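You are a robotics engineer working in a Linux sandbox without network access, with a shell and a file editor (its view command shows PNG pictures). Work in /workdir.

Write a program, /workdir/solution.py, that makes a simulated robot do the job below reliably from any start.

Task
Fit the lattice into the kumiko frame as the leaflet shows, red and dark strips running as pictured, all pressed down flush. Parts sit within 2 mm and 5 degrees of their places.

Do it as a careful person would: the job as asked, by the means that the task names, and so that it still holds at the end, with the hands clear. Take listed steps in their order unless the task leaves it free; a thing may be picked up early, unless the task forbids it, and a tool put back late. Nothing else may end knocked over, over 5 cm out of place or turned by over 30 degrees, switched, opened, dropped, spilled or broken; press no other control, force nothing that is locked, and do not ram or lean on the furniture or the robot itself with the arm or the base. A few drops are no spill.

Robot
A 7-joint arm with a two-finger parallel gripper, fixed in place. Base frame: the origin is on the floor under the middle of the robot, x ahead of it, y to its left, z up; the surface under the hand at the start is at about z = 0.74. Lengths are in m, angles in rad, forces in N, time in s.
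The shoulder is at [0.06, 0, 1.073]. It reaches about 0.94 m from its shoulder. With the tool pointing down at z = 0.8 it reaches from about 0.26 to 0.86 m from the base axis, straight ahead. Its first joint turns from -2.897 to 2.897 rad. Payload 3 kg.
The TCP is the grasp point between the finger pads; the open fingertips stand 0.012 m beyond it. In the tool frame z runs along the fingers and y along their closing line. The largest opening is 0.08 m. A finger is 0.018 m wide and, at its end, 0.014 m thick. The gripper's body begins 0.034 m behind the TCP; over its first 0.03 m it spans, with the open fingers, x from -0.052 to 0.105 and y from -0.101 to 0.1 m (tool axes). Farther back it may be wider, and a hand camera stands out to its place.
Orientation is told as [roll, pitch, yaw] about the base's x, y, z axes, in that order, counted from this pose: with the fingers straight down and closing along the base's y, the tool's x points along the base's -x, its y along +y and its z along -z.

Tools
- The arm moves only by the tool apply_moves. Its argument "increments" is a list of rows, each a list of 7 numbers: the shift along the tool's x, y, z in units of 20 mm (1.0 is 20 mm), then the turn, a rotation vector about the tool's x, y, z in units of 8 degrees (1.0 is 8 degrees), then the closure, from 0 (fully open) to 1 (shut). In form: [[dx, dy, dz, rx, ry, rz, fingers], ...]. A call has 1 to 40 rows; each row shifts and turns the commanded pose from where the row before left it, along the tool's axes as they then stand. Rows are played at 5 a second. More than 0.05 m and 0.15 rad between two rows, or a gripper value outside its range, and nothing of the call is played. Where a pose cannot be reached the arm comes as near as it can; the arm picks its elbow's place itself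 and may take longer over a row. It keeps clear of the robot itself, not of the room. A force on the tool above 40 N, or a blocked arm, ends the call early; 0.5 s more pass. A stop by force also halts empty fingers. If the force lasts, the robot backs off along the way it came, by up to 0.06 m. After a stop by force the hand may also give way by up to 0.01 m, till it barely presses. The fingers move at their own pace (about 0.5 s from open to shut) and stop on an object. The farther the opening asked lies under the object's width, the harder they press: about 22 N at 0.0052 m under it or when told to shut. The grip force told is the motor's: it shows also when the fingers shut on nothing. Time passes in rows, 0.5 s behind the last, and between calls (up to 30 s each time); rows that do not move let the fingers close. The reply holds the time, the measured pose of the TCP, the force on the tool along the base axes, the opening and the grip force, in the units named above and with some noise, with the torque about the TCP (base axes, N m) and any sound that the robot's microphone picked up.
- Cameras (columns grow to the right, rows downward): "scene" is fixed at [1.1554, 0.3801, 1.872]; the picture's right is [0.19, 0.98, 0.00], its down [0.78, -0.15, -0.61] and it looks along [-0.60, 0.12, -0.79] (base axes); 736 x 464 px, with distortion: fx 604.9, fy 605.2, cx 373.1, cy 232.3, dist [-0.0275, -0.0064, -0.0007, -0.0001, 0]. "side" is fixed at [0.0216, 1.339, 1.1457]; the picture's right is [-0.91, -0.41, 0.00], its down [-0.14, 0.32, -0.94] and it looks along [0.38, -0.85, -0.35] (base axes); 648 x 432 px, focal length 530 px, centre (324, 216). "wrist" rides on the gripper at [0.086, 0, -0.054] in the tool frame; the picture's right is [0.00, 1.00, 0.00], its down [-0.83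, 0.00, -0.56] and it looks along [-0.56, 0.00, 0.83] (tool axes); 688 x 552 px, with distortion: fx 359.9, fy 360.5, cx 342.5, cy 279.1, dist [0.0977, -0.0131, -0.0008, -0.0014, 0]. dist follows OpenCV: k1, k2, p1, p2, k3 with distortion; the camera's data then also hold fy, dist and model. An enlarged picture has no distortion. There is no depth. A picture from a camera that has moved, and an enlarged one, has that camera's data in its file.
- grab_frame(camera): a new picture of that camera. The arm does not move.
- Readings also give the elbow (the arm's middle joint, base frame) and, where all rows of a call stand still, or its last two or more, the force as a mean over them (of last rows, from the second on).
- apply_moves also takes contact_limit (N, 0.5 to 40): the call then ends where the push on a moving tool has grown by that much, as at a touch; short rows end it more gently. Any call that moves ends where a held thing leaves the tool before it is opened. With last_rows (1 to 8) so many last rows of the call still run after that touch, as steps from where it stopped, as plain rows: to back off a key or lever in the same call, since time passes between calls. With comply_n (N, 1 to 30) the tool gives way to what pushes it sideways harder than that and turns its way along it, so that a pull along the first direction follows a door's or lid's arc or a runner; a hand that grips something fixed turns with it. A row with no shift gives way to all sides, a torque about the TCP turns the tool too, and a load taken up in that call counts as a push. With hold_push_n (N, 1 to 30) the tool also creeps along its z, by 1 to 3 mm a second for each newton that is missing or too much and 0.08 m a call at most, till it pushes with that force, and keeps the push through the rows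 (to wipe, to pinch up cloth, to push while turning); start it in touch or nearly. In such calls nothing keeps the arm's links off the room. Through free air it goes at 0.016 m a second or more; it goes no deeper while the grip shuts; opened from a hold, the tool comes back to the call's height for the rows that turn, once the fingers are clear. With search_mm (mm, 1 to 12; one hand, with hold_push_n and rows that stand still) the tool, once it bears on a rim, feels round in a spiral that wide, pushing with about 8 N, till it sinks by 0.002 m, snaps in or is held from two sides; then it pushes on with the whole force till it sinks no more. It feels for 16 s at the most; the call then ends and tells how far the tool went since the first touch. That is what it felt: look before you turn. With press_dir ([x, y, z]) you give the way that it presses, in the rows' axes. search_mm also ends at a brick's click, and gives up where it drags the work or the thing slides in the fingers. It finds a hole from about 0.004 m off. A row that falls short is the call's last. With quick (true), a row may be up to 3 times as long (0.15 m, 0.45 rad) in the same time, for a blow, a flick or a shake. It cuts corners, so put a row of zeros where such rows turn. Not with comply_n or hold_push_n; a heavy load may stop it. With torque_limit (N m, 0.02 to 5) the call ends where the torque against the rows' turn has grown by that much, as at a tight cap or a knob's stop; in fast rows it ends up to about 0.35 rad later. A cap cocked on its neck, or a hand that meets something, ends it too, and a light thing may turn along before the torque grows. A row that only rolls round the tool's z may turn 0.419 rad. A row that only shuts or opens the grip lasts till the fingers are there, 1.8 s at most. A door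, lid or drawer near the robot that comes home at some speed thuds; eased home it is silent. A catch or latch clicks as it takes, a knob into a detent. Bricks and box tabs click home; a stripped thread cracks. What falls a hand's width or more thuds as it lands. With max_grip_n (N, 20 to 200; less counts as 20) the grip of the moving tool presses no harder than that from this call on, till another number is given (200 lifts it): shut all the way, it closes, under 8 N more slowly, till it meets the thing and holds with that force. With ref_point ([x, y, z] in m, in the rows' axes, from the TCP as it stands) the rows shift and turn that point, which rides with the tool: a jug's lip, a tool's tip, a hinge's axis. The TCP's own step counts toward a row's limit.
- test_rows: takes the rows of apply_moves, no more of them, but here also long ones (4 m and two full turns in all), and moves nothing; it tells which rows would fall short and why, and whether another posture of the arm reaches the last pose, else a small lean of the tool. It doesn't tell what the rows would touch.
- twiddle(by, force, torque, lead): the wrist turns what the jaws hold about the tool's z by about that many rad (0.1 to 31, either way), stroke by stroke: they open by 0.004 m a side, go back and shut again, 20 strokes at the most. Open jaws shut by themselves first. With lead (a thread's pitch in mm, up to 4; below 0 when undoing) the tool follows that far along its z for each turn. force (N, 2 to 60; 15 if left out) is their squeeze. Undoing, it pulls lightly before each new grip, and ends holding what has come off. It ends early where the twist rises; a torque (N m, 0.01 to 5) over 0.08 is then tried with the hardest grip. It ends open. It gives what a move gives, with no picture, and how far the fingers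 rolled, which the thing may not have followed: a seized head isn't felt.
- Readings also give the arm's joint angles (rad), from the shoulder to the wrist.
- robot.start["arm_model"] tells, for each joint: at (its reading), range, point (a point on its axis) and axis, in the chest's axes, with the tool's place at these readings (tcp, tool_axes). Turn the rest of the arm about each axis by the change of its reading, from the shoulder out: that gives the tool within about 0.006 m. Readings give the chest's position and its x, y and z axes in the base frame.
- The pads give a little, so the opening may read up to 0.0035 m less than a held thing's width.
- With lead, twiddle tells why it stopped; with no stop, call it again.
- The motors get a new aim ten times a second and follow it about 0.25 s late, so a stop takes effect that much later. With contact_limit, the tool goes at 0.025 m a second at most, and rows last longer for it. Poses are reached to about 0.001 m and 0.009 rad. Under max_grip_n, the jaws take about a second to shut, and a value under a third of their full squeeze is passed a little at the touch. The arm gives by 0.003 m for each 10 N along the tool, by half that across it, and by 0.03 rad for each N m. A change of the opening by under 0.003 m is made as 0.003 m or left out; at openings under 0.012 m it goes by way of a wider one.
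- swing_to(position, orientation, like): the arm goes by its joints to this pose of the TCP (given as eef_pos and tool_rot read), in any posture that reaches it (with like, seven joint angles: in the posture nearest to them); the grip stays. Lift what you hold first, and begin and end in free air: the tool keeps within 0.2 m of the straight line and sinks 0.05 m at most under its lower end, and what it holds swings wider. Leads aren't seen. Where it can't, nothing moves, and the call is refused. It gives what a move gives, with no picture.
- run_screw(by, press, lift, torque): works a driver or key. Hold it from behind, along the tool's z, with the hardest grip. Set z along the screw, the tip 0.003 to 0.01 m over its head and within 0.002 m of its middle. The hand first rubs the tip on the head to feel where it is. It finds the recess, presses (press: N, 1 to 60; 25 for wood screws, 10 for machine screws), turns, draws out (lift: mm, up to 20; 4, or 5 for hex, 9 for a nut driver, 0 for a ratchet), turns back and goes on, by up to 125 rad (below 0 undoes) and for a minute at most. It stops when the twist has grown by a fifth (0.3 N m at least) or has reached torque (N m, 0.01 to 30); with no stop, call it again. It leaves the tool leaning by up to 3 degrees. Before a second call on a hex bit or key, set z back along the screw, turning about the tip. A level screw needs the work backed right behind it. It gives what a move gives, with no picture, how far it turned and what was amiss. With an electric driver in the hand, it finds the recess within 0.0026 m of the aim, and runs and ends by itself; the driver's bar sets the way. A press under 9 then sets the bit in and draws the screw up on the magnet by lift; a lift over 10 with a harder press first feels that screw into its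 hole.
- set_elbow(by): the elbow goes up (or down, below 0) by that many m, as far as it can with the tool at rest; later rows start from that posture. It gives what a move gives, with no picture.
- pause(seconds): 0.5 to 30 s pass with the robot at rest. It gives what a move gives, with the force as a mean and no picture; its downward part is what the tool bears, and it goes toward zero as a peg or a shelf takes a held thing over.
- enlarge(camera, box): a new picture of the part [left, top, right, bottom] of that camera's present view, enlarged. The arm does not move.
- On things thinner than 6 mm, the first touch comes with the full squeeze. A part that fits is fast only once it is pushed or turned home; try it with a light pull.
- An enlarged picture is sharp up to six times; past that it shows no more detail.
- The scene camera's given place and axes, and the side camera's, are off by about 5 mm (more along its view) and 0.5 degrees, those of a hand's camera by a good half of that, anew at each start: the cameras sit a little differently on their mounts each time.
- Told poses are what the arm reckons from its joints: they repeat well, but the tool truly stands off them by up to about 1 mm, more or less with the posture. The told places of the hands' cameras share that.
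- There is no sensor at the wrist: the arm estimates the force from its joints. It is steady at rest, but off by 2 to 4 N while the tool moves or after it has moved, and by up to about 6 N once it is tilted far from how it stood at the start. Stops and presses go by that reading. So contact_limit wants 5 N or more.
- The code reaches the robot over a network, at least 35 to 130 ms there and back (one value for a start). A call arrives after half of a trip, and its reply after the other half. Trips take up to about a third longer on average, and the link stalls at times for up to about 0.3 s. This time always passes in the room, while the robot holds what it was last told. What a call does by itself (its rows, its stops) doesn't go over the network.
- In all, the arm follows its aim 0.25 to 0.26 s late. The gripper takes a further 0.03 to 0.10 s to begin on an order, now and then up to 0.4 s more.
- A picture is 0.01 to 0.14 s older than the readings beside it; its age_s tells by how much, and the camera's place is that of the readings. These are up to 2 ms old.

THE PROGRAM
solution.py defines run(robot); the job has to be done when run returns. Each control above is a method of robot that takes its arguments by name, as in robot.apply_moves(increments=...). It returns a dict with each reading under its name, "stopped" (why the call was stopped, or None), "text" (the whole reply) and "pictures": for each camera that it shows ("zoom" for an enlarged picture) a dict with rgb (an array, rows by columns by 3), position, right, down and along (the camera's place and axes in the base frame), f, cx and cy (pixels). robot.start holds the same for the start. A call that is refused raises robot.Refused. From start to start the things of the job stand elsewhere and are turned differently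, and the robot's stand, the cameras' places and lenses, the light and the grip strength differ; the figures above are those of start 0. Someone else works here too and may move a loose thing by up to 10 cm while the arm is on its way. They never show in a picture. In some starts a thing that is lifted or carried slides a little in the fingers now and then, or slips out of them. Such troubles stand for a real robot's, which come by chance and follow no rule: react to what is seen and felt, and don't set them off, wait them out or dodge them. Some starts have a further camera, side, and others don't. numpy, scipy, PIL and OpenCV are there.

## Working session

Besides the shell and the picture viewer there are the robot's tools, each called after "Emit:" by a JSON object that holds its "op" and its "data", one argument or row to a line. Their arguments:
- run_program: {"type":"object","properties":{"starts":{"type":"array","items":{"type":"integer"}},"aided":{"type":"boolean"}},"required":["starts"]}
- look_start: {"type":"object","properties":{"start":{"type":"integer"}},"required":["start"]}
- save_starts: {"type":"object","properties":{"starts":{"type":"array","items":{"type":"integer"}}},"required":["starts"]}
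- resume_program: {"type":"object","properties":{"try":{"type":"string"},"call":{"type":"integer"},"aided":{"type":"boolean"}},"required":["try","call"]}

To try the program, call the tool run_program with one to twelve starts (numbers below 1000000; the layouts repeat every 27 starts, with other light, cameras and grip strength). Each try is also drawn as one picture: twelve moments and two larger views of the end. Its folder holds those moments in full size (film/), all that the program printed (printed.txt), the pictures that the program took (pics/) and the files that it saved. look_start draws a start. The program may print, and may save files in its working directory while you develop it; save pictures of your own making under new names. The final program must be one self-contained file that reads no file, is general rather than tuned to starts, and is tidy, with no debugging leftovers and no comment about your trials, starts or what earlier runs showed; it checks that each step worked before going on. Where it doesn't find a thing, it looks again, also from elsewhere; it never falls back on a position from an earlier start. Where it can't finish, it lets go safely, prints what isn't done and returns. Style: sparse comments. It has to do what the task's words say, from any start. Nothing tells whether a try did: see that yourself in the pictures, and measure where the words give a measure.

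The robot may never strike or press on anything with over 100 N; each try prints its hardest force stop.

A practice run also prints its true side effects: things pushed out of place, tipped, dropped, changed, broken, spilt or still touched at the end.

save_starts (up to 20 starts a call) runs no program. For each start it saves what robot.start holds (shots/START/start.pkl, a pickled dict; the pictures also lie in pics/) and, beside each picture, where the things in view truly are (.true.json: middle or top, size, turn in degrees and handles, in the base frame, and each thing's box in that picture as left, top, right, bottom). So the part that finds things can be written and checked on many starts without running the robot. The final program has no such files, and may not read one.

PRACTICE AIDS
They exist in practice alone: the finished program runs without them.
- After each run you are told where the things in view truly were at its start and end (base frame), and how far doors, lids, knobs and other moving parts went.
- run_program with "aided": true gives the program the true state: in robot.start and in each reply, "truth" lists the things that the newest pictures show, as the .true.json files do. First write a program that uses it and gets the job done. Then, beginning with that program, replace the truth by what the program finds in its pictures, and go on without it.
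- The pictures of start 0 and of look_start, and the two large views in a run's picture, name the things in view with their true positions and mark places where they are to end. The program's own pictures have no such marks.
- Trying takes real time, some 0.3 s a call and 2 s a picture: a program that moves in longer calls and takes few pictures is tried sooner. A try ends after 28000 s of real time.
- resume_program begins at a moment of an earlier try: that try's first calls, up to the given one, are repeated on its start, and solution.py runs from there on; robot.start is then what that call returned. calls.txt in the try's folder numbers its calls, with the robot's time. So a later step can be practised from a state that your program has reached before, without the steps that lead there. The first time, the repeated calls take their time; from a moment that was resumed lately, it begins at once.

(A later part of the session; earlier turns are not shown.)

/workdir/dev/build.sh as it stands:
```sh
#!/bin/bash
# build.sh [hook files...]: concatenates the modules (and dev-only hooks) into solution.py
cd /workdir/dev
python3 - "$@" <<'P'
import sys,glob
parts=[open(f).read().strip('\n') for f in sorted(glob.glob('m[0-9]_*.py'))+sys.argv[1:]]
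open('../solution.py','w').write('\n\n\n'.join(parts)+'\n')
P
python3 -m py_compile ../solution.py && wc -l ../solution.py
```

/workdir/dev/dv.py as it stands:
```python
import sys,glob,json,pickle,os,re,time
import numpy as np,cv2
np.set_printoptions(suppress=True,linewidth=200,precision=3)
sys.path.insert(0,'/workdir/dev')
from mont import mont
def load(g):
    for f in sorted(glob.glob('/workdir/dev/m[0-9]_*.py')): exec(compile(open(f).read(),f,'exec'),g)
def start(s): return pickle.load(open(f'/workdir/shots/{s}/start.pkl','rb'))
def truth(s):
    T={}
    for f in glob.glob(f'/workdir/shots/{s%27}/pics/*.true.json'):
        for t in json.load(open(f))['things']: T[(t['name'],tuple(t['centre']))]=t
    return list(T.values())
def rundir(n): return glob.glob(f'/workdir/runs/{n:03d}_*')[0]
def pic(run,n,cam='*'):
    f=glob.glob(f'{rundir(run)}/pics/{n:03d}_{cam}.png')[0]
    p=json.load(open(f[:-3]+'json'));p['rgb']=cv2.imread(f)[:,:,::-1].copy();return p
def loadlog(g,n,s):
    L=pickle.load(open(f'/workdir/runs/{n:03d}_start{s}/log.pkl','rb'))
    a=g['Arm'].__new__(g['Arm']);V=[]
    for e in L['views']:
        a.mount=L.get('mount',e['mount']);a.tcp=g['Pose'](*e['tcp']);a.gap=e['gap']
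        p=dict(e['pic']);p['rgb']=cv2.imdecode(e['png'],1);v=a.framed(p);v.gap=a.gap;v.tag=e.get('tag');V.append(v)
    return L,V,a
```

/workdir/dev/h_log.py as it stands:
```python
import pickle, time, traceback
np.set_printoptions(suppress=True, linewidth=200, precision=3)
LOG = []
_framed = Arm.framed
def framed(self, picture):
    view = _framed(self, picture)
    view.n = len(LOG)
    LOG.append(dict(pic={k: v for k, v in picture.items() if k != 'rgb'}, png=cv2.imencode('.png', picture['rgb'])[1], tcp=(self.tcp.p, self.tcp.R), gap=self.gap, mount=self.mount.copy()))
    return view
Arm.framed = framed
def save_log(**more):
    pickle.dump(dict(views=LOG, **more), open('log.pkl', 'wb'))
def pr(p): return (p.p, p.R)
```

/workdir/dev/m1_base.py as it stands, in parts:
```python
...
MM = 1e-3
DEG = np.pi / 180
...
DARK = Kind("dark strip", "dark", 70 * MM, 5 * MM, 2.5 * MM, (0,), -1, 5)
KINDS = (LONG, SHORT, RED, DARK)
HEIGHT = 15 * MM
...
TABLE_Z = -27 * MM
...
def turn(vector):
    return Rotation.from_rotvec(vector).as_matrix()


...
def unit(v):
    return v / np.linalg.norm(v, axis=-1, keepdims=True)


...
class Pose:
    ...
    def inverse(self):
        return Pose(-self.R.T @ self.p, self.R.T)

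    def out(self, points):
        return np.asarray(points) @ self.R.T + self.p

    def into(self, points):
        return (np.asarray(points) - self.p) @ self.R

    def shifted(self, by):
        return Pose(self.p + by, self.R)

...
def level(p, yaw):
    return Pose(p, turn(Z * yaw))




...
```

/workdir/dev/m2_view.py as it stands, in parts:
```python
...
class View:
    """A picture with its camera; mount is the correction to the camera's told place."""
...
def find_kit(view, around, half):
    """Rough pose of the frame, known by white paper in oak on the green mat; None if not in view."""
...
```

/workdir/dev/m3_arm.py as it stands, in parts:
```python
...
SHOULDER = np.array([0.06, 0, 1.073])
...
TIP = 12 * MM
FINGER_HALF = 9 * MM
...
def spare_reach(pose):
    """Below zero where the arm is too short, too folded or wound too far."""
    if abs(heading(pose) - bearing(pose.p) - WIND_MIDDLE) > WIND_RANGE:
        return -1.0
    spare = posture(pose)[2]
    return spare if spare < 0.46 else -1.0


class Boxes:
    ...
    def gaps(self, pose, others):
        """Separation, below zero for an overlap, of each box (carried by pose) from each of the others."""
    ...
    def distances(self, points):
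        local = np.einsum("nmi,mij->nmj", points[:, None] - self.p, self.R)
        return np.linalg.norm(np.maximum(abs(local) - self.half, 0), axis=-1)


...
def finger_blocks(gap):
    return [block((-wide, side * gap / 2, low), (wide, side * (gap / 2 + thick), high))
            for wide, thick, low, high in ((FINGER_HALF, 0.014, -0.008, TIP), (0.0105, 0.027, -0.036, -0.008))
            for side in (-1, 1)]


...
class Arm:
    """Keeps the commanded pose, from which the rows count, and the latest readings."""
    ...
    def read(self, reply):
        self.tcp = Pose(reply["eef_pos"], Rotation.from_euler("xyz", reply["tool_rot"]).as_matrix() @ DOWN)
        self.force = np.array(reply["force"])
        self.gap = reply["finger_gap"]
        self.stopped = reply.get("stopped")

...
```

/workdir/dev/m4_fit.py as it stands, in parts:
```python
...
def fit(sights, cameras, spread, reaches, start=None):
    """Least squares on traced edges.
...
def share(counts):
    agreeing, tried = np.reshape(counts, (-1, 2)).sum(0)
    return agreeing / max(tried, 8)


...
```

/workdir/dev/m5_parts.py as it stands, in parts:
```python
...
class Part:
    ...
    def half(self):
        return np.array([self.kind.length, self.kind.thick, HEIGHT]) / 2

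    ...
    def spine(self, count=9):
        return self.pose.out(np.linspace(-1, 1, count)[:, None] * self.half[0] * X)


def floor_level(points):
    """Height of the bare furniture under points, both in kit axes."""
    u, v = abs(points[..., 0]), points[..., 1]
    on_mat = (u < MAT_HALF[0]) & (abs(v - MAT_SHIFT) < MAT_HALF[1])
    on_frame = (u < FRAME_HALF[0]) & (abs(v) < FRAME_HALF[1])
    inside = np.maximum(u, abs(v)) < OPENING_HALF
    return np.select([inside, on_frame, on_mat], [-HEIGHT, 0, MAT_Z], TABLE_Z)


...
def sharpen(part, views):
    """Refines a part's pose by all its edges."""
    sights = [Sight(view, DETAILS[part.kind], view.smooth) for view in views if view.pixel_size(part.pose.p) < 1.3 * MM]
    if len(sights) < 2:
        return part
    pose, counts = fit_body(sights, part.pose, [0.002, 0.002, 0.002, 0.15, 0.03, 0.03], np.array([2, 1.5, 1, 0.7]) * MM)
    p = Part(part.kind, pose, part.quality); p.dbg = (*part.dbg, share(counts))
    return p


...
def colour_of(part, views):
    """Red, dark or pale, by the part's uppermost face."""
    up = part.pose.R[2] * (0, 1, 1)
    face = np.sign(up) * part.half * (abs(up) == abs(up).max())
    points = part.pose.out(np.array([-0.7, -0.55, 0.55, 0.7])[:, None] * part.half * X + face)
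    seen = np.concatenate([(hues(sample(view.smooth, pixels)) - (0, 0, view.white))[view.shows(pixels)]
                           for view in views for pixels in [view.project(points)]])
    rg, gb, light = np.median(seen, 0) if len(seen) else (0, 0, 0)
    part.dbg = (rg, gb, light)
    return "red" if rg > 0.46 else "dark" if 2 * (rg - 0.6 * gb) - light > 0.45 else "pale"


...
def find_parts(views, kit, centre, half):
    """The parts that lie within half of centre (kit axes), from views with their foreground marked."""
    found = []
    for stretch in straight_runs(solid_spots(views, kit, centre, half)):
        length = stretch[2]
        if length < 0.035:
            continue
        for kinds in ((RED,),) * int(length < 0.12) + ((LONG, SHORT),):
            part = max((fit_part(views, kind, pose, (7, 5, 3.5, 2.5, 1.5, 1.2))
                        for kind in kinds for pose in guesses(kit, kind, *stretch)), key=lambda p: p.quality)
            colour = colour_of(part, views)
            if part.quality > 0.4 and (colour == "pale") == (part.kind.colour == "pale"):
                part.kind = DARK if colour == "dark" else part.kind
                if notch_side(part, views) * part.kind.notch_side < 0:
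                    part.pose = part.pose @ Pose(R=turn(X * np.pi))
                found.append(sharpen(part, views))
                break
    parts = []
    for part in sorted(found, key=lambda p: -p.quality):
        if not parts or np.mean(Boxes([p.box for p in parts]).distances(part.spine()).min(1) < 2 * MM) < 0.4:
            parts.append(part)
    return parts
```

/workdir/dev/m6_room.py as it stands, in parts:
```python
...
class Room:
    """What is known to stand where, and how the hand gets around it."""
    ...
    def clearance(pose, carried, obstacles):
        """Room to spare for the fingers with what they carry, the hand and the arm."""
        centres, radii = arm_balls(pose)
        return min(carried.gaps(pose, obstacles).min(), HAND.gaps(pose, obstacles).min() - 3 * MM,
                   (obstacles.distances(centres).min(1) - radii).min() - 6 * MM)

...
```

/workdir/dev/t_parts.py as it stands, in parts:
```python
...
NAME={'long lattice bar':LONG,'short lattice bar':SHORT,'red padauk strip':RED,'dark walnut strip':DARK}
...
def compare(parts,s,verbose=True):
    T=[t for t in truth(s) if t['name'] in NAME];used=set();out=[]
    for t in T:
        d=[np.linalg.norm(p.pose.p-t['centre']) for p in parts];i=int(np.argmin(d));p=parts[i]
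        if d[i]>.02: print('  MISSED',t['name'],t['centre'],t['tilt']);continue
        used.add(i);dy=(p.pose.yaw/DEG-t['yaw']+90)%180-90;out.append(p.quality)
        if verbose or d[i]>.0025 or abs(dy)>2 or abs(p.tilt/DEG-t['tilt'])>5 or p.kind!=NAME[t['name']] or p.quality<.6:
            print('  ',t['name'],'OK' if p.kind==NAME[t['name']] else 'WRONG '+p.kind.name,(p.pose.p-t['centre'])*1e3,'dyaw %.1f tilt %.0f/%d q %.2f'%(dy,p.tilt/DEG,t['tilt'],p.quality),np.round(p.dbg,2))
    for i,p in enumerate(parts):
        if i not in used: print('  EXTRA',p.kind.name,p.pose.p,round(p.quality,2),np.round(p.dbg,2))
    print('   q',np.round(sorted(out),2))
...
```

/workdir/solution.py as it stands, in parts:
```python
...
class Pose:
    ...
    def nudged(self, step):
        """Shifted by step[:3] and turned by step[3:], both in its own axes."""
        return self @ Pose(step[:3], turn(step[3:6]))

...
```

```bash
cd /workdir/dev; python3 - <<'E'
s=open('m5_parts.py').read()
s=s.replace('''    p = Part(part.kind, pose, part.quality); p.dbg = (*part.dbg, share(counts))
    return p
''','''    return Part(part.kind, pose, (part.quality + share(counts)) / 2)
''').replace("    part.dbg = (rg, gb, light)\n","")
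s=s.replace('''        if not parts or np.mean(Boxes([p.box for p in parts]).distances(part.spine()).min(1) < 2 * MM) < 0.4:
''','''        if not any(part.overlaps(other) for other in parts):
''')
s=s.replace('''

def floor_level''','''
    def overlaps(self, other):
        return any(np.mean(Boxes([a.box]).distances(b.spine()) < 9 * MM) > 0.5 for a, b in ((self, other), (other, self)))


def floor_level''',1)
open('m5_parts.py','w').write(s)
s=open('t_parts.py').read()
s=s.replace(",np.round(p.dbg,2)","")
open('t_parts.py','w').write(s)
E
cat > m7_grasp.py <<'E'
Pinch = namedtuple("Pinch", "pose gap held cost")
PAD = np.array([(x, 0, z) for x in np.linspace(-8, 8, 9) for z in np.linspace(-6, 11.5, 15)]) * MM


def stands(part):
    """True where the part's thickness lies about level, so that it can be taken by its faces."""
    return abs(part.pose.R[2, 1]) < 0.55


def pinch(room, part, obstacles, side, offset, depth, pitch=0.0, roll=0.0, twist=0.0):
    """A grip across the part, or None; with roll or twist the closing fingers turn the part to fit."""
    across, upward = (1, 2) if stands(part) else (2, 1)
    along, closing = part.pose.R[:, 0], side * part.pose.R[:, across]
    down = unit(closing[2] * closing - Z)
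    swing = turn(Z * twist) @ turn(along * roll)
    R = swing @ np.stack([np.cross(closing, down), closing, down], 1) @ turn(Y * pitch)
    grip = part.pose.p + offset * along
    toe = np.array([np.clip(-R[2, 0] * 0.02, -6 * MM, 6 * MM), 0, TIP])
    pose = Pose(grip + down * (depth - part.half[upward]) - R @ toe, R)
    if spare_reach(pose) < 1.5 * MM:
        return None
    width = (2 * part.half[across] + 2 * FINGER_HALF * np.sin(abs(twist))) / np.cos(twist) + HEIGHT * np.sin(abs(roll))
    for spare in (12 * MM, 7 * MM, 4 * MM):
        gap = width + spare
        fingers = Boxes(finger_blocks(gap))
        for rise in (0, 1.2 * MM, 2.4 * MM, 4 * MM):
            raised = pose.shifted(Z * rise)
            if room.clearance(raised, fingers, obstacles) > 0.7 * MM:
                break
        else:
            continue
        after = Pose(grip - swing @ (offset * along), swing @ part.pose.R)
        held = raised.inverse() @ after
        bite = np.all(abs(held.into(PAD)) <= part.half + 1e-6, 1).mean()
        if bite < 0.06 or room.clearance(raised.shifted(-0.02 * R[:, 2]), fingers, obstacles) < 0.7 * MM:
            continue
        if twist and not sweeps_free(room, part, grip, twist):
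            return None
        return Pinch(raised, gap, held, 0.03 / bite + (12 * MM - spare) * 40)
    return None


def sweeps_free(room, part, pivot, twist):
    body, obstacles = Boxes([(Pose(), part.half)]), room.obstacles(but=part)
    poses = [Pose(pivot + Z * 2.5 * MM, turn(Z * twist * t)) @ part.pose.shifted(-pivot) for t in (0.33, 0.67, 1)]
    return all(body.gaps(pose, obstacles).min() > 0.5 * MM for pose in poses)


def fitting_grip(kind):
    """How far from the middle and how deep a part is held for fitting; a bar's end lies under the camera."""
    offset = 0 if kind.point else kind.length / 2 - 0.075
    return offset, 5.5 * MM if kind is DARK else 8.5 * MM


def square_pinches(room, part):
    """Grips from straight above that suit for fitting."""
    if part.tilt > 5 * DEG:
        return []
    obstacles, (offset, depth) = room.obstacles(but=part), fitting_grip(part.kind)
    options = [pinch(room, part, obstacles, side, -side * offset, depth) for side in (1, -1)]
    return [p for p in options if p and abs(p.held.p[2] - TIP + depth - HEIGHT / 2) < 1.5 * MM]


def any_pinches(room, part):
    """All sorts of grips, the plainest first."""
    obstacles, reach = room.obstacles(but=part), part.half[0] - 0.012
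    rolls = (0, -10, 10, -20, 20) if stands(part) else (0,)
    options = itertools.product((1, -1), np.linspace(-1, 1, 5 if part.kind.point else 9),
                                (0, -12, 12, -22, 22, -30, 30, 40, 48), rolls, (0, -15, 15, -30, 30, -45, 45))
    depth = 10.5 * MM if stands(part) else part.kind.thick - 1 * MM

    def awkward(option):
        _, offset, pitch, roll, twist = option
        return abs(offset) * reach * 12 + (abs(pitch) + 2 * abs(roll) + 2 * abs(twist)) / 40

    for option in sorted(options, key=awkward):
        side, offset, pitch, roll, twist = option
        found = pinch(room, part, obstacles, side, offset * reach, depth, pitch * DEG, roll * DEG, twist * DEG)
        if found:
            found.pose.dbg = option
            yield found._replace(cost=found.cost + awkward(option))
E
cat > t_plan.py <<'E'
from t_parts import *
def world(s):
    T=truth(s);st=start(s)
    room=Room(Arm.__new__(Arm));k=find_kit(View(st['pictures']['scene']),(.5,.1),.75)
    A=k.p[1]>.2
    c=min([(.403,.566),(.474,.495),(.544,.424)] if A else [(x,y) for x in (.665,.715) for y in (-.015,-.065,-.115)],key=lambda c:np.linalg.norm(k.p[:2]-c))
    room.kit=level((*c,.767),135*DEG if A else -90*DEG);room.leaflet=room.kit@Pose([0,.19,TABLE_Z])
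    for t in T:
        if 'leaflet' in t['name']: room.leaflet=level((*t['centre'][:2],.74),t['yaw']*DEG)@Pose([0,-.0945,0])
    for t in T:
        if t['name'] in NAME:
            kind=NAME[t['name']];p=level(t['centre'],t['yaw']*DEG);roll=90*DEG if t['tilt']>45 else 0
            ends=floor_level(room.kit.into(Part(kind,p).spine(2)));pitch=0
            if t['tilt'] not in (0,90):
                pitch=-np.sign(ends[1]-ends[0])*(t['tilt']*DEG if t['tilt']<45 else np.arcsin((t['foot_top_z'][1]-.74-.007)/kind.length))
            room.loose.append(Part(kind,p@Pose(R=turn(Y*pitch)@turn(X*roll))))
    return room
if __name__=='__main__':
  for s in range(27):
    room=world(s);t0=time.time();out=[]
    for kind in KINDS:
      todo=[p for p in room.loose if p.kind is kind]
      for p in sorted(todo,key=lambda p:not square_pinches(room,p)):
        if not square_pinches(room,p):
            g=next(any_pinches(room,p),None);u,v,_=room.kit.into(p.pose.p)
            out.append(f"{kind.name[:4]} t{p.tilt/DEG:.0f} u{u:.2f} v{v:.2f} r{np.linalg.norm((p.pose.p-SHOULDER)[:2]):.2f}: "+(str([round(float(x),1) for x in g.pose.dbg[1:]]) if g else 'NONE'))
        room.loose.remove(p)
    print(s,'%.0fs'%(time.time()-t0),' | '.join(out))
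E
python3 t_plan.py
```

```text
0 2s long t0 u-0.20 v0.12 r0.52: [0.0, 12.0, 0.0, 0.0] | shor t0 u0.21 v-0.11 r0.84: [-0.8, 0.0, -10.0, 0.0] | red  t0 u-0.31 v0.19 r0.48: [0.0, -12.0, 0.0, 0.0] | dark t0 u0.38 v0.02 r0.83: [0.5, -22.0, 0.0, 0.0] | dark t0 u0.15 v0.15 r0.58: [0.0, 0.0, 20.0, 0.0] | dark t0 u0.33 v0.13 r0.71: [1.0, 0.0, 0.0, 0.0]
1 3s long t0 u-0.19 v0.14 r0.52: [-0.8, 0.0, 0.0, 0.0] | shor t0 u0.26 v0.12 r0.61: [0.0, 0.0, 0.0, 0.0] | red  t0 u-0.29 v-0.13 r0.81: [0.0, 0.0, -10.0, 0.0] | dark t0 u0.11 v0.14 r0.53: [0.5, 0.0, 0.0, 0.0] | dark t11 u0.33 v0.18 r0.60: [0.0, 0.0, 0.0, 0.0] | dark t0 u0.30 v-0.14 r0.86: [-0.5, 30.0, 10.0, 45.0]
2 1s shor t90 u0.32 v0.18 r0.54: [-0.2, -12.0, 0.0, 0.0] | red  t0 u-0.13 v0.11 r0.56: [1.0, 0.0, 0.0, 0.0] | red  t0 u-0.29 v-0.15 r0.86: [-0.5, -22.0, 0.0, 0.0] | dark t0 u-0.04 v-0.12 r0.76: [-1.0, 0.0, 0.0, 0.0] | dark t0 u0.27 v-0.15 r0.82: [0.0, -12.0, 0.0, 0.0]
3 2s long t5 u-0.29 v0.19 r0.56: [0.0, 12.0, 0.0, 0.0] | shor t90 u0.30 v0.18 r0.53: [0.2, 0.0, 0.0, 0.0] | red  t0 u-0.20 v0.15 r0.55: [0.0, 0.0, -20.0, 0.0] | red  t0 u-0.39 v-0.04 r0.81: [0.0, 0.0, -10.0, 0.0]
4 29s long t0 u-0.13 v0.16 r0.77: NONE | long t0 u-0.03 v0.12 r0.73: [0.0, 0.0, -10.0, 0.0] | red  t12 u-0.30 v0.18 r0.82: [0.0, 12.0, 0.0, 0.0] | dark t90 u0.24 v0.18 r0.84: [1.0, 30.0, 0.0, 15.0]
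5 3s long t0 u-0.26 v0.12 r0.80: [0.0, 0.0, 10.0, 0.0] | long t0 u-0.30 v0.17 r0.85: [0.8, -12.0, 10.0, 30.0] | shor t0 u0.26 v0.12 r0.84: [0.0, -12.0, 10.0, 0.0] | red  t0 u-0.01 v0.14 r0.80: [0.0, 0.0, -20.0, 0.0]
6 24s long t0 u-0.26 v0.12 r0.81: [0.0, 0.0, 10.0, 0.0] | long t0 u0.04 v0.16 r0.82: NONE | red  t0 u-0.09 v0.12 r0.78: NONE | dark t0 u0.30 v0.15 r0.86: [1.0, 0.0, -20.0, 0.0]
7 23s shor t0 u0.25 v0.12 r0.56: [0.5, 0.0, 0.0, 0.0] | red  t0 u0.02 v0.16 r0.48: NONE | red  t0 u-0.11 v0.13 r0.53: [0.5, 0.0, -10.0, 0.0] | dark t0 u0.34 v-0.11 r0.81: [1.0, 0.0, 0.0, 0.0] | dark t90 u0.23 v-0.17 r0.83: [-1.0, -12.0, 0.0, 0.0]
8 0s red  t0 u-0.02 v0.13 r0.79: [0.0, 0.0, -10.0, 0.0] | dark t0 u0.29 v0.06 r0.83: [0.0, 0.0, -10.0, 0.0]
9 14s long t5 u-0.29 v0.20 r0.50: [-0.5, 0.0, 0.0, 0.0] | shor t0 u0.26 v0.12 r0.61: [0.2, 0.0, 0.0, 0.0] | red  t0 u-0.18 v0.13 r0.52: [1.0, 0.0, 0.0, 0.0] | red  t0 u-0.07 v0.16 r0.49: [-1.0, 22.0, -10.0, -15.0] | dark t0 u0.38 v-0.02 r0.80: [0.0, 0.0, 10.0, 0.0] | dark t0 u0.29 v-0.14 r0.86: NONE | dark t90 u0.35 v0.18 r0.61: NONE
10 5s red  t0 u-0.17 v0.16 r0.77: [1.0, 40.0, 0.0, 15.0] | red  t0 u0.02 v-0.16 r0.45: [0.0, 0.0, -10.0, 0.0] | dark t90 u0.30 v0.18 r0.87: NONE
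11 1s long t0 u-0.21 v0.15 r0.77: [0.8, 0.0, 0.0, 0.0] | shor t0 u0.30 v0.16 r0.83: [0.0, 0.0, 10.0, 0.0] | red  t0 u-0.03 v0.15 r0.75: [0.0, 0.0, 20.0, 0.0] | red  t90 u-0.29 v0.19 r0.84: NONE | red  t0 u-0.14 v-0.08 r0.54: [0.0, 0.0, 0.0, 0.0]
12 0s shor t0 u0.25 v0.12 r0.56: [0.0, 0.0, 0.0, 0.0] | red  t0 u-0.40 v-0.04 r0.81: [-1.0, 0.0, 0.0, 0.0] | red  t0 u-0.28 v-0.14 r0.84: [0.0, 0.0, 20.0, 0.0] | dark t0 u0.11 v0.14 r0.51: [0.0, 12.0, 10.0, 0.0] | dark t0 u0.35 v-0.11 r0.81: [0.0, 0.0, 10.0, 0.0]
13 1s red  t0 u-0.14 v0.14 r0.51: [0.0, 22.0, 0.0, 0.0] | red  t90 u-0.26 v-0.17 r0.83: NONE | dark t0 u0.35 v-0.09 r0.84: [-0.5, -12.0, 10.0, 0.0] | dark t0 u0.22 v-0.11 r0.80: [-1.0, 0.0, 0.0, 0.0]
14 3s long t0 u-0.21 v0.15 r0.76: [-0.8, 0.0, 0.0, 0.0] | shor t0 u0.31 v0.16 r0.88: [0.8, 30.0, 10.0, 45.0] | shor t0 u0.36 v0.04 r0.81: [0.2, 0.0, 0.0, 0.0] | red  t0 u-0.12 v0.00 r0.61: [-1.0, 0.0, 0.0, 0.0]
15 0s shor t0 u0.21 v0.14 r0.57: [-0.5, 0.0, 0.0, 0.0] | red  t0 u-0.29 v-0.13 r0.80: [-0.5, 0.0, 0.0, 0.0] | dark t0 u0.22 v-0.14 r0.83: [0.5, 12.0, 0.0, 0.0] | dark t0 u0.28 v-0.13 r0.84: [0.5, 12.0, 0.0, 0.0]
16 2s long t0 u-0.26 v0.12 r0.80: [0.0, 0.0, 10.0, 0.0] | shor t0 u0.34 v0.12 r0.87: [-0.8, -12.0, 10.0, 0.0] | red  t90 u-0.24 v0.18 r0.86: [-1.0, -22.0, 0.0, -15.0] | dark t0 u0.23 v0.16 r0.87: [1.0, 40.0, -10.0, 15.0] | dark t90 u0.28 v-0.17 r0.60: [-0.5, 0.0, 0.0, 0.0]
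17 0s long t7 u-0.31 v0.18 r0.81: [0.0, 0.0, -10.0, 0.0] | shor t0 u0.26 v0.12 r0.82: [0.0, 0.0, 10.0, 0.0] | red  t0 u-0.11 v-0.12 r0.49: [-1.0, 0.0, 0.0, 0.0] | dark t0 u0.38 v0.08 r0.85: [0.0, -22.0, 0.0, 0.0]
18 3s long t0 u-0.26 v0.12 r0.60: [-0.5, 0.0, 0.0, 0.0] | shor t90 u0.42 v0.02 r0.72: [0.8, 0.0, 0.0, 0.0] | shor t0 u0.17 v0.15 r0.51: [0.8, 0.0, 0.0, 0.0] | red  t0 u-0.24 v0.17 r0.55: [1.0, 48.0, 0.0, 0.0] | red  t0 u-0.14 v-0.07 r0.74: [0.0, 0.0, 0.0, 0.0] | red  t0 u-0.27 v-0.15 r0.85: [-0.5, -22.0, 0.0, 0.0] | dark t0 u0.33 v-0.12 r0.82: [0.0, -12.0, 0.0, 0.0]
19 1s long t0 u-0.15 v0.14 r0.74: [0.0, -12.0, -10.0, 0.0] | shor t0 u0.33 v0.07 r0.81: [0.0, 0.0, -10.0, 0.0]
20 13s shor t0 u0.38 v0.08 r0.82: [0.0, -12.0, 0.0, 0.0] | red  t90 u-0.27 v0.18 r0.81: NONE | dark t0 u0.20 v0.14 r0.79: [-0.5, -12.0, -10.0, 0.0] | dark t0 u0.10 v0.17 r0.79: NONE | dark t0 u0.28 v0.13 r0.82: [-1.0, 0.0, 0.0, 0.0]
21 1s long t0 u-0.31 v0.16 r0.81: [0.0, 0.0, -10.0, 0.0] | red  t0 u-0.04 v0.14 r0.75: [-1.0, -12.0, 0.0, 0.0] | red  t15 u0.04 v-0.15 r0.46: [0.0, 0.0, 0.0, 0.0] | dark t0 u0.23 v0.16 r0.82: [-0.5, 0.0, -10.0, -15.0]
22 0s long t5 u-0.30 v0.19 r0.81: [-0.2, 0.0, 0.0, 0.0] | shor t0 u0.12 v-0.02 r0.63: [-0.8, -12.0, 0.0, 0.0] | dark t90 u0.27 v-0.17 r0.59: [0.5, 0.0, 0.0, 0.0]
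23 2s red  t0 u-0.07 v0.13 r0.52: [0.5, 0.0, 10.0, 0.0] | red  t0 u-0.26 v0.17 r0.52: [0.0, 0.0, 20.0, 0.0] | red  t90 u-0.29 v-0.16 r0.84: NONE | red  t0 u-0.18 v-0.15 r0.80: [0.5, 0.0, 0.0, 0.0] | dark t0 u0.34 v-0.11 r0.85: [-1.0, 0.0, -20.0, 0.0]
24 6s long t10 u-0.32 v0.19 r0.82: [0.0, 0.0, 10.0, 0.0] | shor t0 u0.32 v0.17 r0.89: [0.0, 40.0, -10.0, 30.0] | dark t0 u0.18 v0.16 r0.82: [0.0, 40.0, 10.0, 30.0] | dark t90 u0.26 v-0.16 r0.58: [0.0, 0.0, 0.0, 0.0]
25 1s long t0 u-0.22 v0.12 r0.73: [0.0, 12.0, 0.0, 0.0] | shor t0 u0.34 v0.16 r0.89: [-1.0, -12.0, -10.0, 0.0] | red  t90 u-0.27 v0.20 r0.82: NONE
26 2s long t90 u-0.32 v0.19 r0.53: [0.0, 0.0, 0.0, 0.0] | red  t0 u-0.03 v0.13 r0.51: [0.0, 0.0, -10.0, 0.0] | red  t0 u-0.17 v0.13 r0.52: [1.0, 0.0, 0.0, 0.0] | dark t0 u0.21 v-0.13 r0.81: [0.0, 0.0, 10.0, 0.0] | dark t0 u0.30 v-0.14 r0.86: [-0.5, 30.0, 10.0, 45.0] | dark t0 u0.33 v-0.08 r0.82: [0.0, 0.0, 10.0, 0.0]
```

```bash
cd /workdir/dev
cat > m7_grasp.py <<'E'
Pinch = namedtuple("Pinch", "pose gap held across")
PAD = np.array([(x, 0, z) for x in np.linspace(-8, 8, 17) for z in np.linspace(-5.5, 11.5, 18)]) * MM
ENDS, FACES, EDGES = range(3)


def stands(part):
    """True where the part's thickness lies about level, so that it can be taken by its faces."""
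    return abs(part.pose.R[2, 1]) < 0.55


def pinch(room, part, obstacles, across, side, offset, depth, pitch=0.0, roll=0.0, twist=0.0):
    """A grip along one of the part's axes, or None; with roll or twist the closing fingers turn the part."""
    closing = side * part.pose.R[:, across]
    down = unit(closing[2] * closing - Z)
    along = np.cross(closing, down)
    swing = turn(Z * twist) @ turn(along * roll)
    R = swing @ np.stack([along, closing, down], 1) @ turn(Y * pitch)
    grip = part.pose.p + offset * along
    toe = np.array([np.clip(-R[2, 0] * 0.03, -7 * MM, 7 * MM), 0, TIP])
    top = HEIGHT / 2 if stands(part) else part.half[1]
    pose = Pose(grip + down * (depth - top) - R @ toe, R)
    if spare_reach(pose) < 1.5 * MM:
        return None
    width = (2 * part.half[across] + 2 * FINGER_HALF * np.sin(abs(twist))) / np.cos(twist) + HEIGHT * np.sin(abs(roll))
    face = part.half * ((1, 0.4, 1) if across == ENDS else 1)
    after = Pose(grip - swing @ (offset * along), swing @ part.pose.R)
    for spare, rise in itertools.product((10 * MM, 5 * MM), (0, 0.8 * MM, 1.6 * MM, 2.6 * MM, 4 * MM)):
        raised, fingers = pose.shifted(Z * rise), Boxes(finger_blocks(width + spare))
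        held = raised.inverse() @ after
        if np.all(abs(held.into(PAD)) <= face, 1).sum() < (7 if across == ENDS else 18):
            continue
        if all(room.clearance(raised.nudged(np.r_[0, 0, -back, 0, 0, 0]), fingers, obstacles) > 0.6 * MM for back in (0, 0.02)):
            return Pinch(raised, width + spare, held, across) if not twist or sweeps_free(room, part, grip, twist) else None
    return None


def sweeps_free(room, part, pivot, twist):
    body, obstacles = Boxes([(Pose(), part.half)]), room.obstacles(but=part)
    poses = [Pose(pivot + Z * 2.5 * MM, turn(Z * twist * t)) @ part.pose.shifted(-pivot) for t in (0.33, 0.67, 1)]
    return all(body.gaps(pose, obstacles).min() > 0.5 * MM for pose in poses)


def square_pinches(room, part):
    """Grips from straight above that suit for fitting; a bar's end comes to lie under the camera."""
    if part.tilt > 5 * DEG:
        return []
    offset = 0 if part.kind.point else 0.075 - part.half[0]
    depth = 5.5 * MM if part.kind is DARK else 8.5 * MM
    obstacles = room.obstacles(but=part)
    options = [pinch(room, part, obstacles, FACES, side, -offset, depth) for side in (1, -1)]
    return [p for p in options if p and p.held.p[2] < TIP - depth + HEIGHT / 2 + 1 * MM]


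def any_pinches(room, part):
    """All sorts of grips, the plainest first."""
    obstacles = room.obstacles(but=part)
    pitches = np.array([0, -8, 8, -15, 15, -22, 22, -30, 30, 39, 48]) * DEG
    rolls = np.array([0, -9, 9, -18, 18] if stands(part) else [0]) * DEG
    twists = np.array([0, -20, 20, -40, 40]) * DEG
    offsets = np.linspace(-1, 1, 5 if part.kind.point else 9) * (part.half[0] - 0.012)
    options = list(itertools.product([FACES if stands(part) else EDGES], (1, -1), offsets, pitches, rolls, twists))
    if part.kind.point:
        offsets = (0,) if stands(part) else (0, -3 * MM, 3 * MM)
        options += itertools.product([ENDS], (1, -1), offsets, pitches, [0], [0])

    def awkward(option):
        across, _, offset, pitch, roll, twist = option
        return 0.6 * (across == ENDS) + 8 * abs(offset) + abs(pitch) + 2 * abs(roll) + 2 * abs(twist)

    depth = 10.5 * MM if stands(part) else part.kind.thick - 0.7 * MM
    for option in sorted(options, key=awkward):
        found = pinch(room, part, obstacles, *option[:3], depth, *option[3:])
        if found:
            found.pose.dbg = option
            yield found
E
python3 - <<'E'
s=open('m7_grasp.py').read()
s=s.replace("offset = 0 if part.kind.point else 0.075 - part.half[0]","offset = 0 if part.kind.point else part.half[0] - 0.075").replace("side, -offset, depth)","side, offset, depth)")
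open('m7_grasp.py','w').write(s)
s=open('t_plan.py').read()
s=s.replace("str([round(float(x),1) for x in g.pose.dbg[1:]])","'%s o%d p%d r%d t%d'%('EFD'[g.across],g.pose.dbg[2]*1e3,*np.round(np.array(g.pose.dbg[3:])/DEG))")
s=s.replace("            out.append(f","            if g is None or g.across!=1 or g.pose.dbg[5] or abs(g.pose.dbg[3])>.5: out.append(f")
open('t_plan.py','w').write(s)
E
python3 t_plan.py
```

```text
0 1s 
1 2s dark t0 u0.30 v-0.14 r0.86: F o-23 p30 r9 t40
2 1s shor t90 u0.32 v0.18 r0.54: D o0 p-8 r0 t0 | dark t0 u-0.04 v-0.12 r0.76: E o0 p8 r0 t0
3 1s shor t90 u0.30 v0.18 r0.53: D o0 p0 r0 t0 | red  t0 u-0.20 v0.15 r0.55: F o-23 p30 r0 t0
4 18s long t0 u-0.13 v0.16 r0.77: NONE | dark t90 u0.24 v0.18 r0.84: D o23 p-15 r0 t40
5 1s red  t0 u-0.01 v0.14 r0.80: E o0 p0 r0 t0
6 11s long t0 u0.04 v0.16 r0.82: NONE | red  t0 u-0.09 v0.12 r0.78: E o0 p0 r0 t0
7 1s red  t0 u0.02 v0.16 r0.48: E o0 p0 r0 t0 | dark t90 u0.23 v-0.17 r0.83: D o23 p-15 r0 t0
8 0s 
9 3s red  t0 u-0.07 v0.16 r0.49: E o0 p0 r0 t0 | dark t0 u0.29 v-0.14 r0.86: NONE | dark t90 u0.35 v0.18 r0.61: E o0 p-8 r0 t0
10 1s red  t0 u-0.17 v0.16 r0.77: E o0 p0 r0 t0 | dark t90 u0.30 v0.18 r0.87: NONE
11 2s red  t0 u-0.03 v0.15 r0.75: E o0 p0 r0 t0 | red  t90 u-0.29 v0.19 r0.84: NONE
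12 0s 
13 1s red  t90 u-0.26 v-0.17 r0.83: NONE
14 3s shor t0 u0.31 v0.16 r0.88: NONE | red  t0 u-0.12 v0.00 r0.61: E o0 p0 r0 t0
15 0s 
16 0s red  t90 u-0.24 v0.18 r0.86: D o23 p-15 r0 t-20 | dark t90 u0.28 v-0.17 r0.60: D o-11 p0 r0 t0
17 0s 
18 4s shor t90 u0.42 v0.02 r0.72: D o55 p8 r0 t0 | red  t0 u-0.24 v0.17 r0.55: F o-23 p48 r0 t0
19 1s 
20 2s red  t90 u-0.27 v0.18 r0.81: NONE | dark t0 u0.20 v0.14 r0.79: E o0 p0 r0 t0 | dark t0 u0.10 v0.17 r0.79: E o0 p-8 r0 t0
21 1s dark t0 u0.23 v0.16 r0.82: E o0 p-15 r0 t0
22 23s shor t0 u0.12 v-0.02 r0.63: NONE | dark t90 u0.27 v-0.17 r0.59: D o11 p0 r0 t0
23 2s red  t0 u-0.26 v0.17 r0.52: E o0 p0 r0 t0 | red  t90 u-0.29 v-0.16 r0.84: NONE | dark t0 u0.34 v-0.11 r0.85: E o0 p30 r0 t0
24 1s dark t0 u0.18 v0.16 r0.82: E o0 p-8 r0 t0 | dark t90 u0.26 v-0.16 r0.58: D o0 p0 r0 t0
25 1s red  t90 u-0.27 v0.20 r0.82: NONE
26 1s long t90 u-0.32 v0.19 r0.53: D o0 p0 r0 t0 | dark t0 u0.30 v-0.14 r0.86: E o0 p30 r0 t0
```

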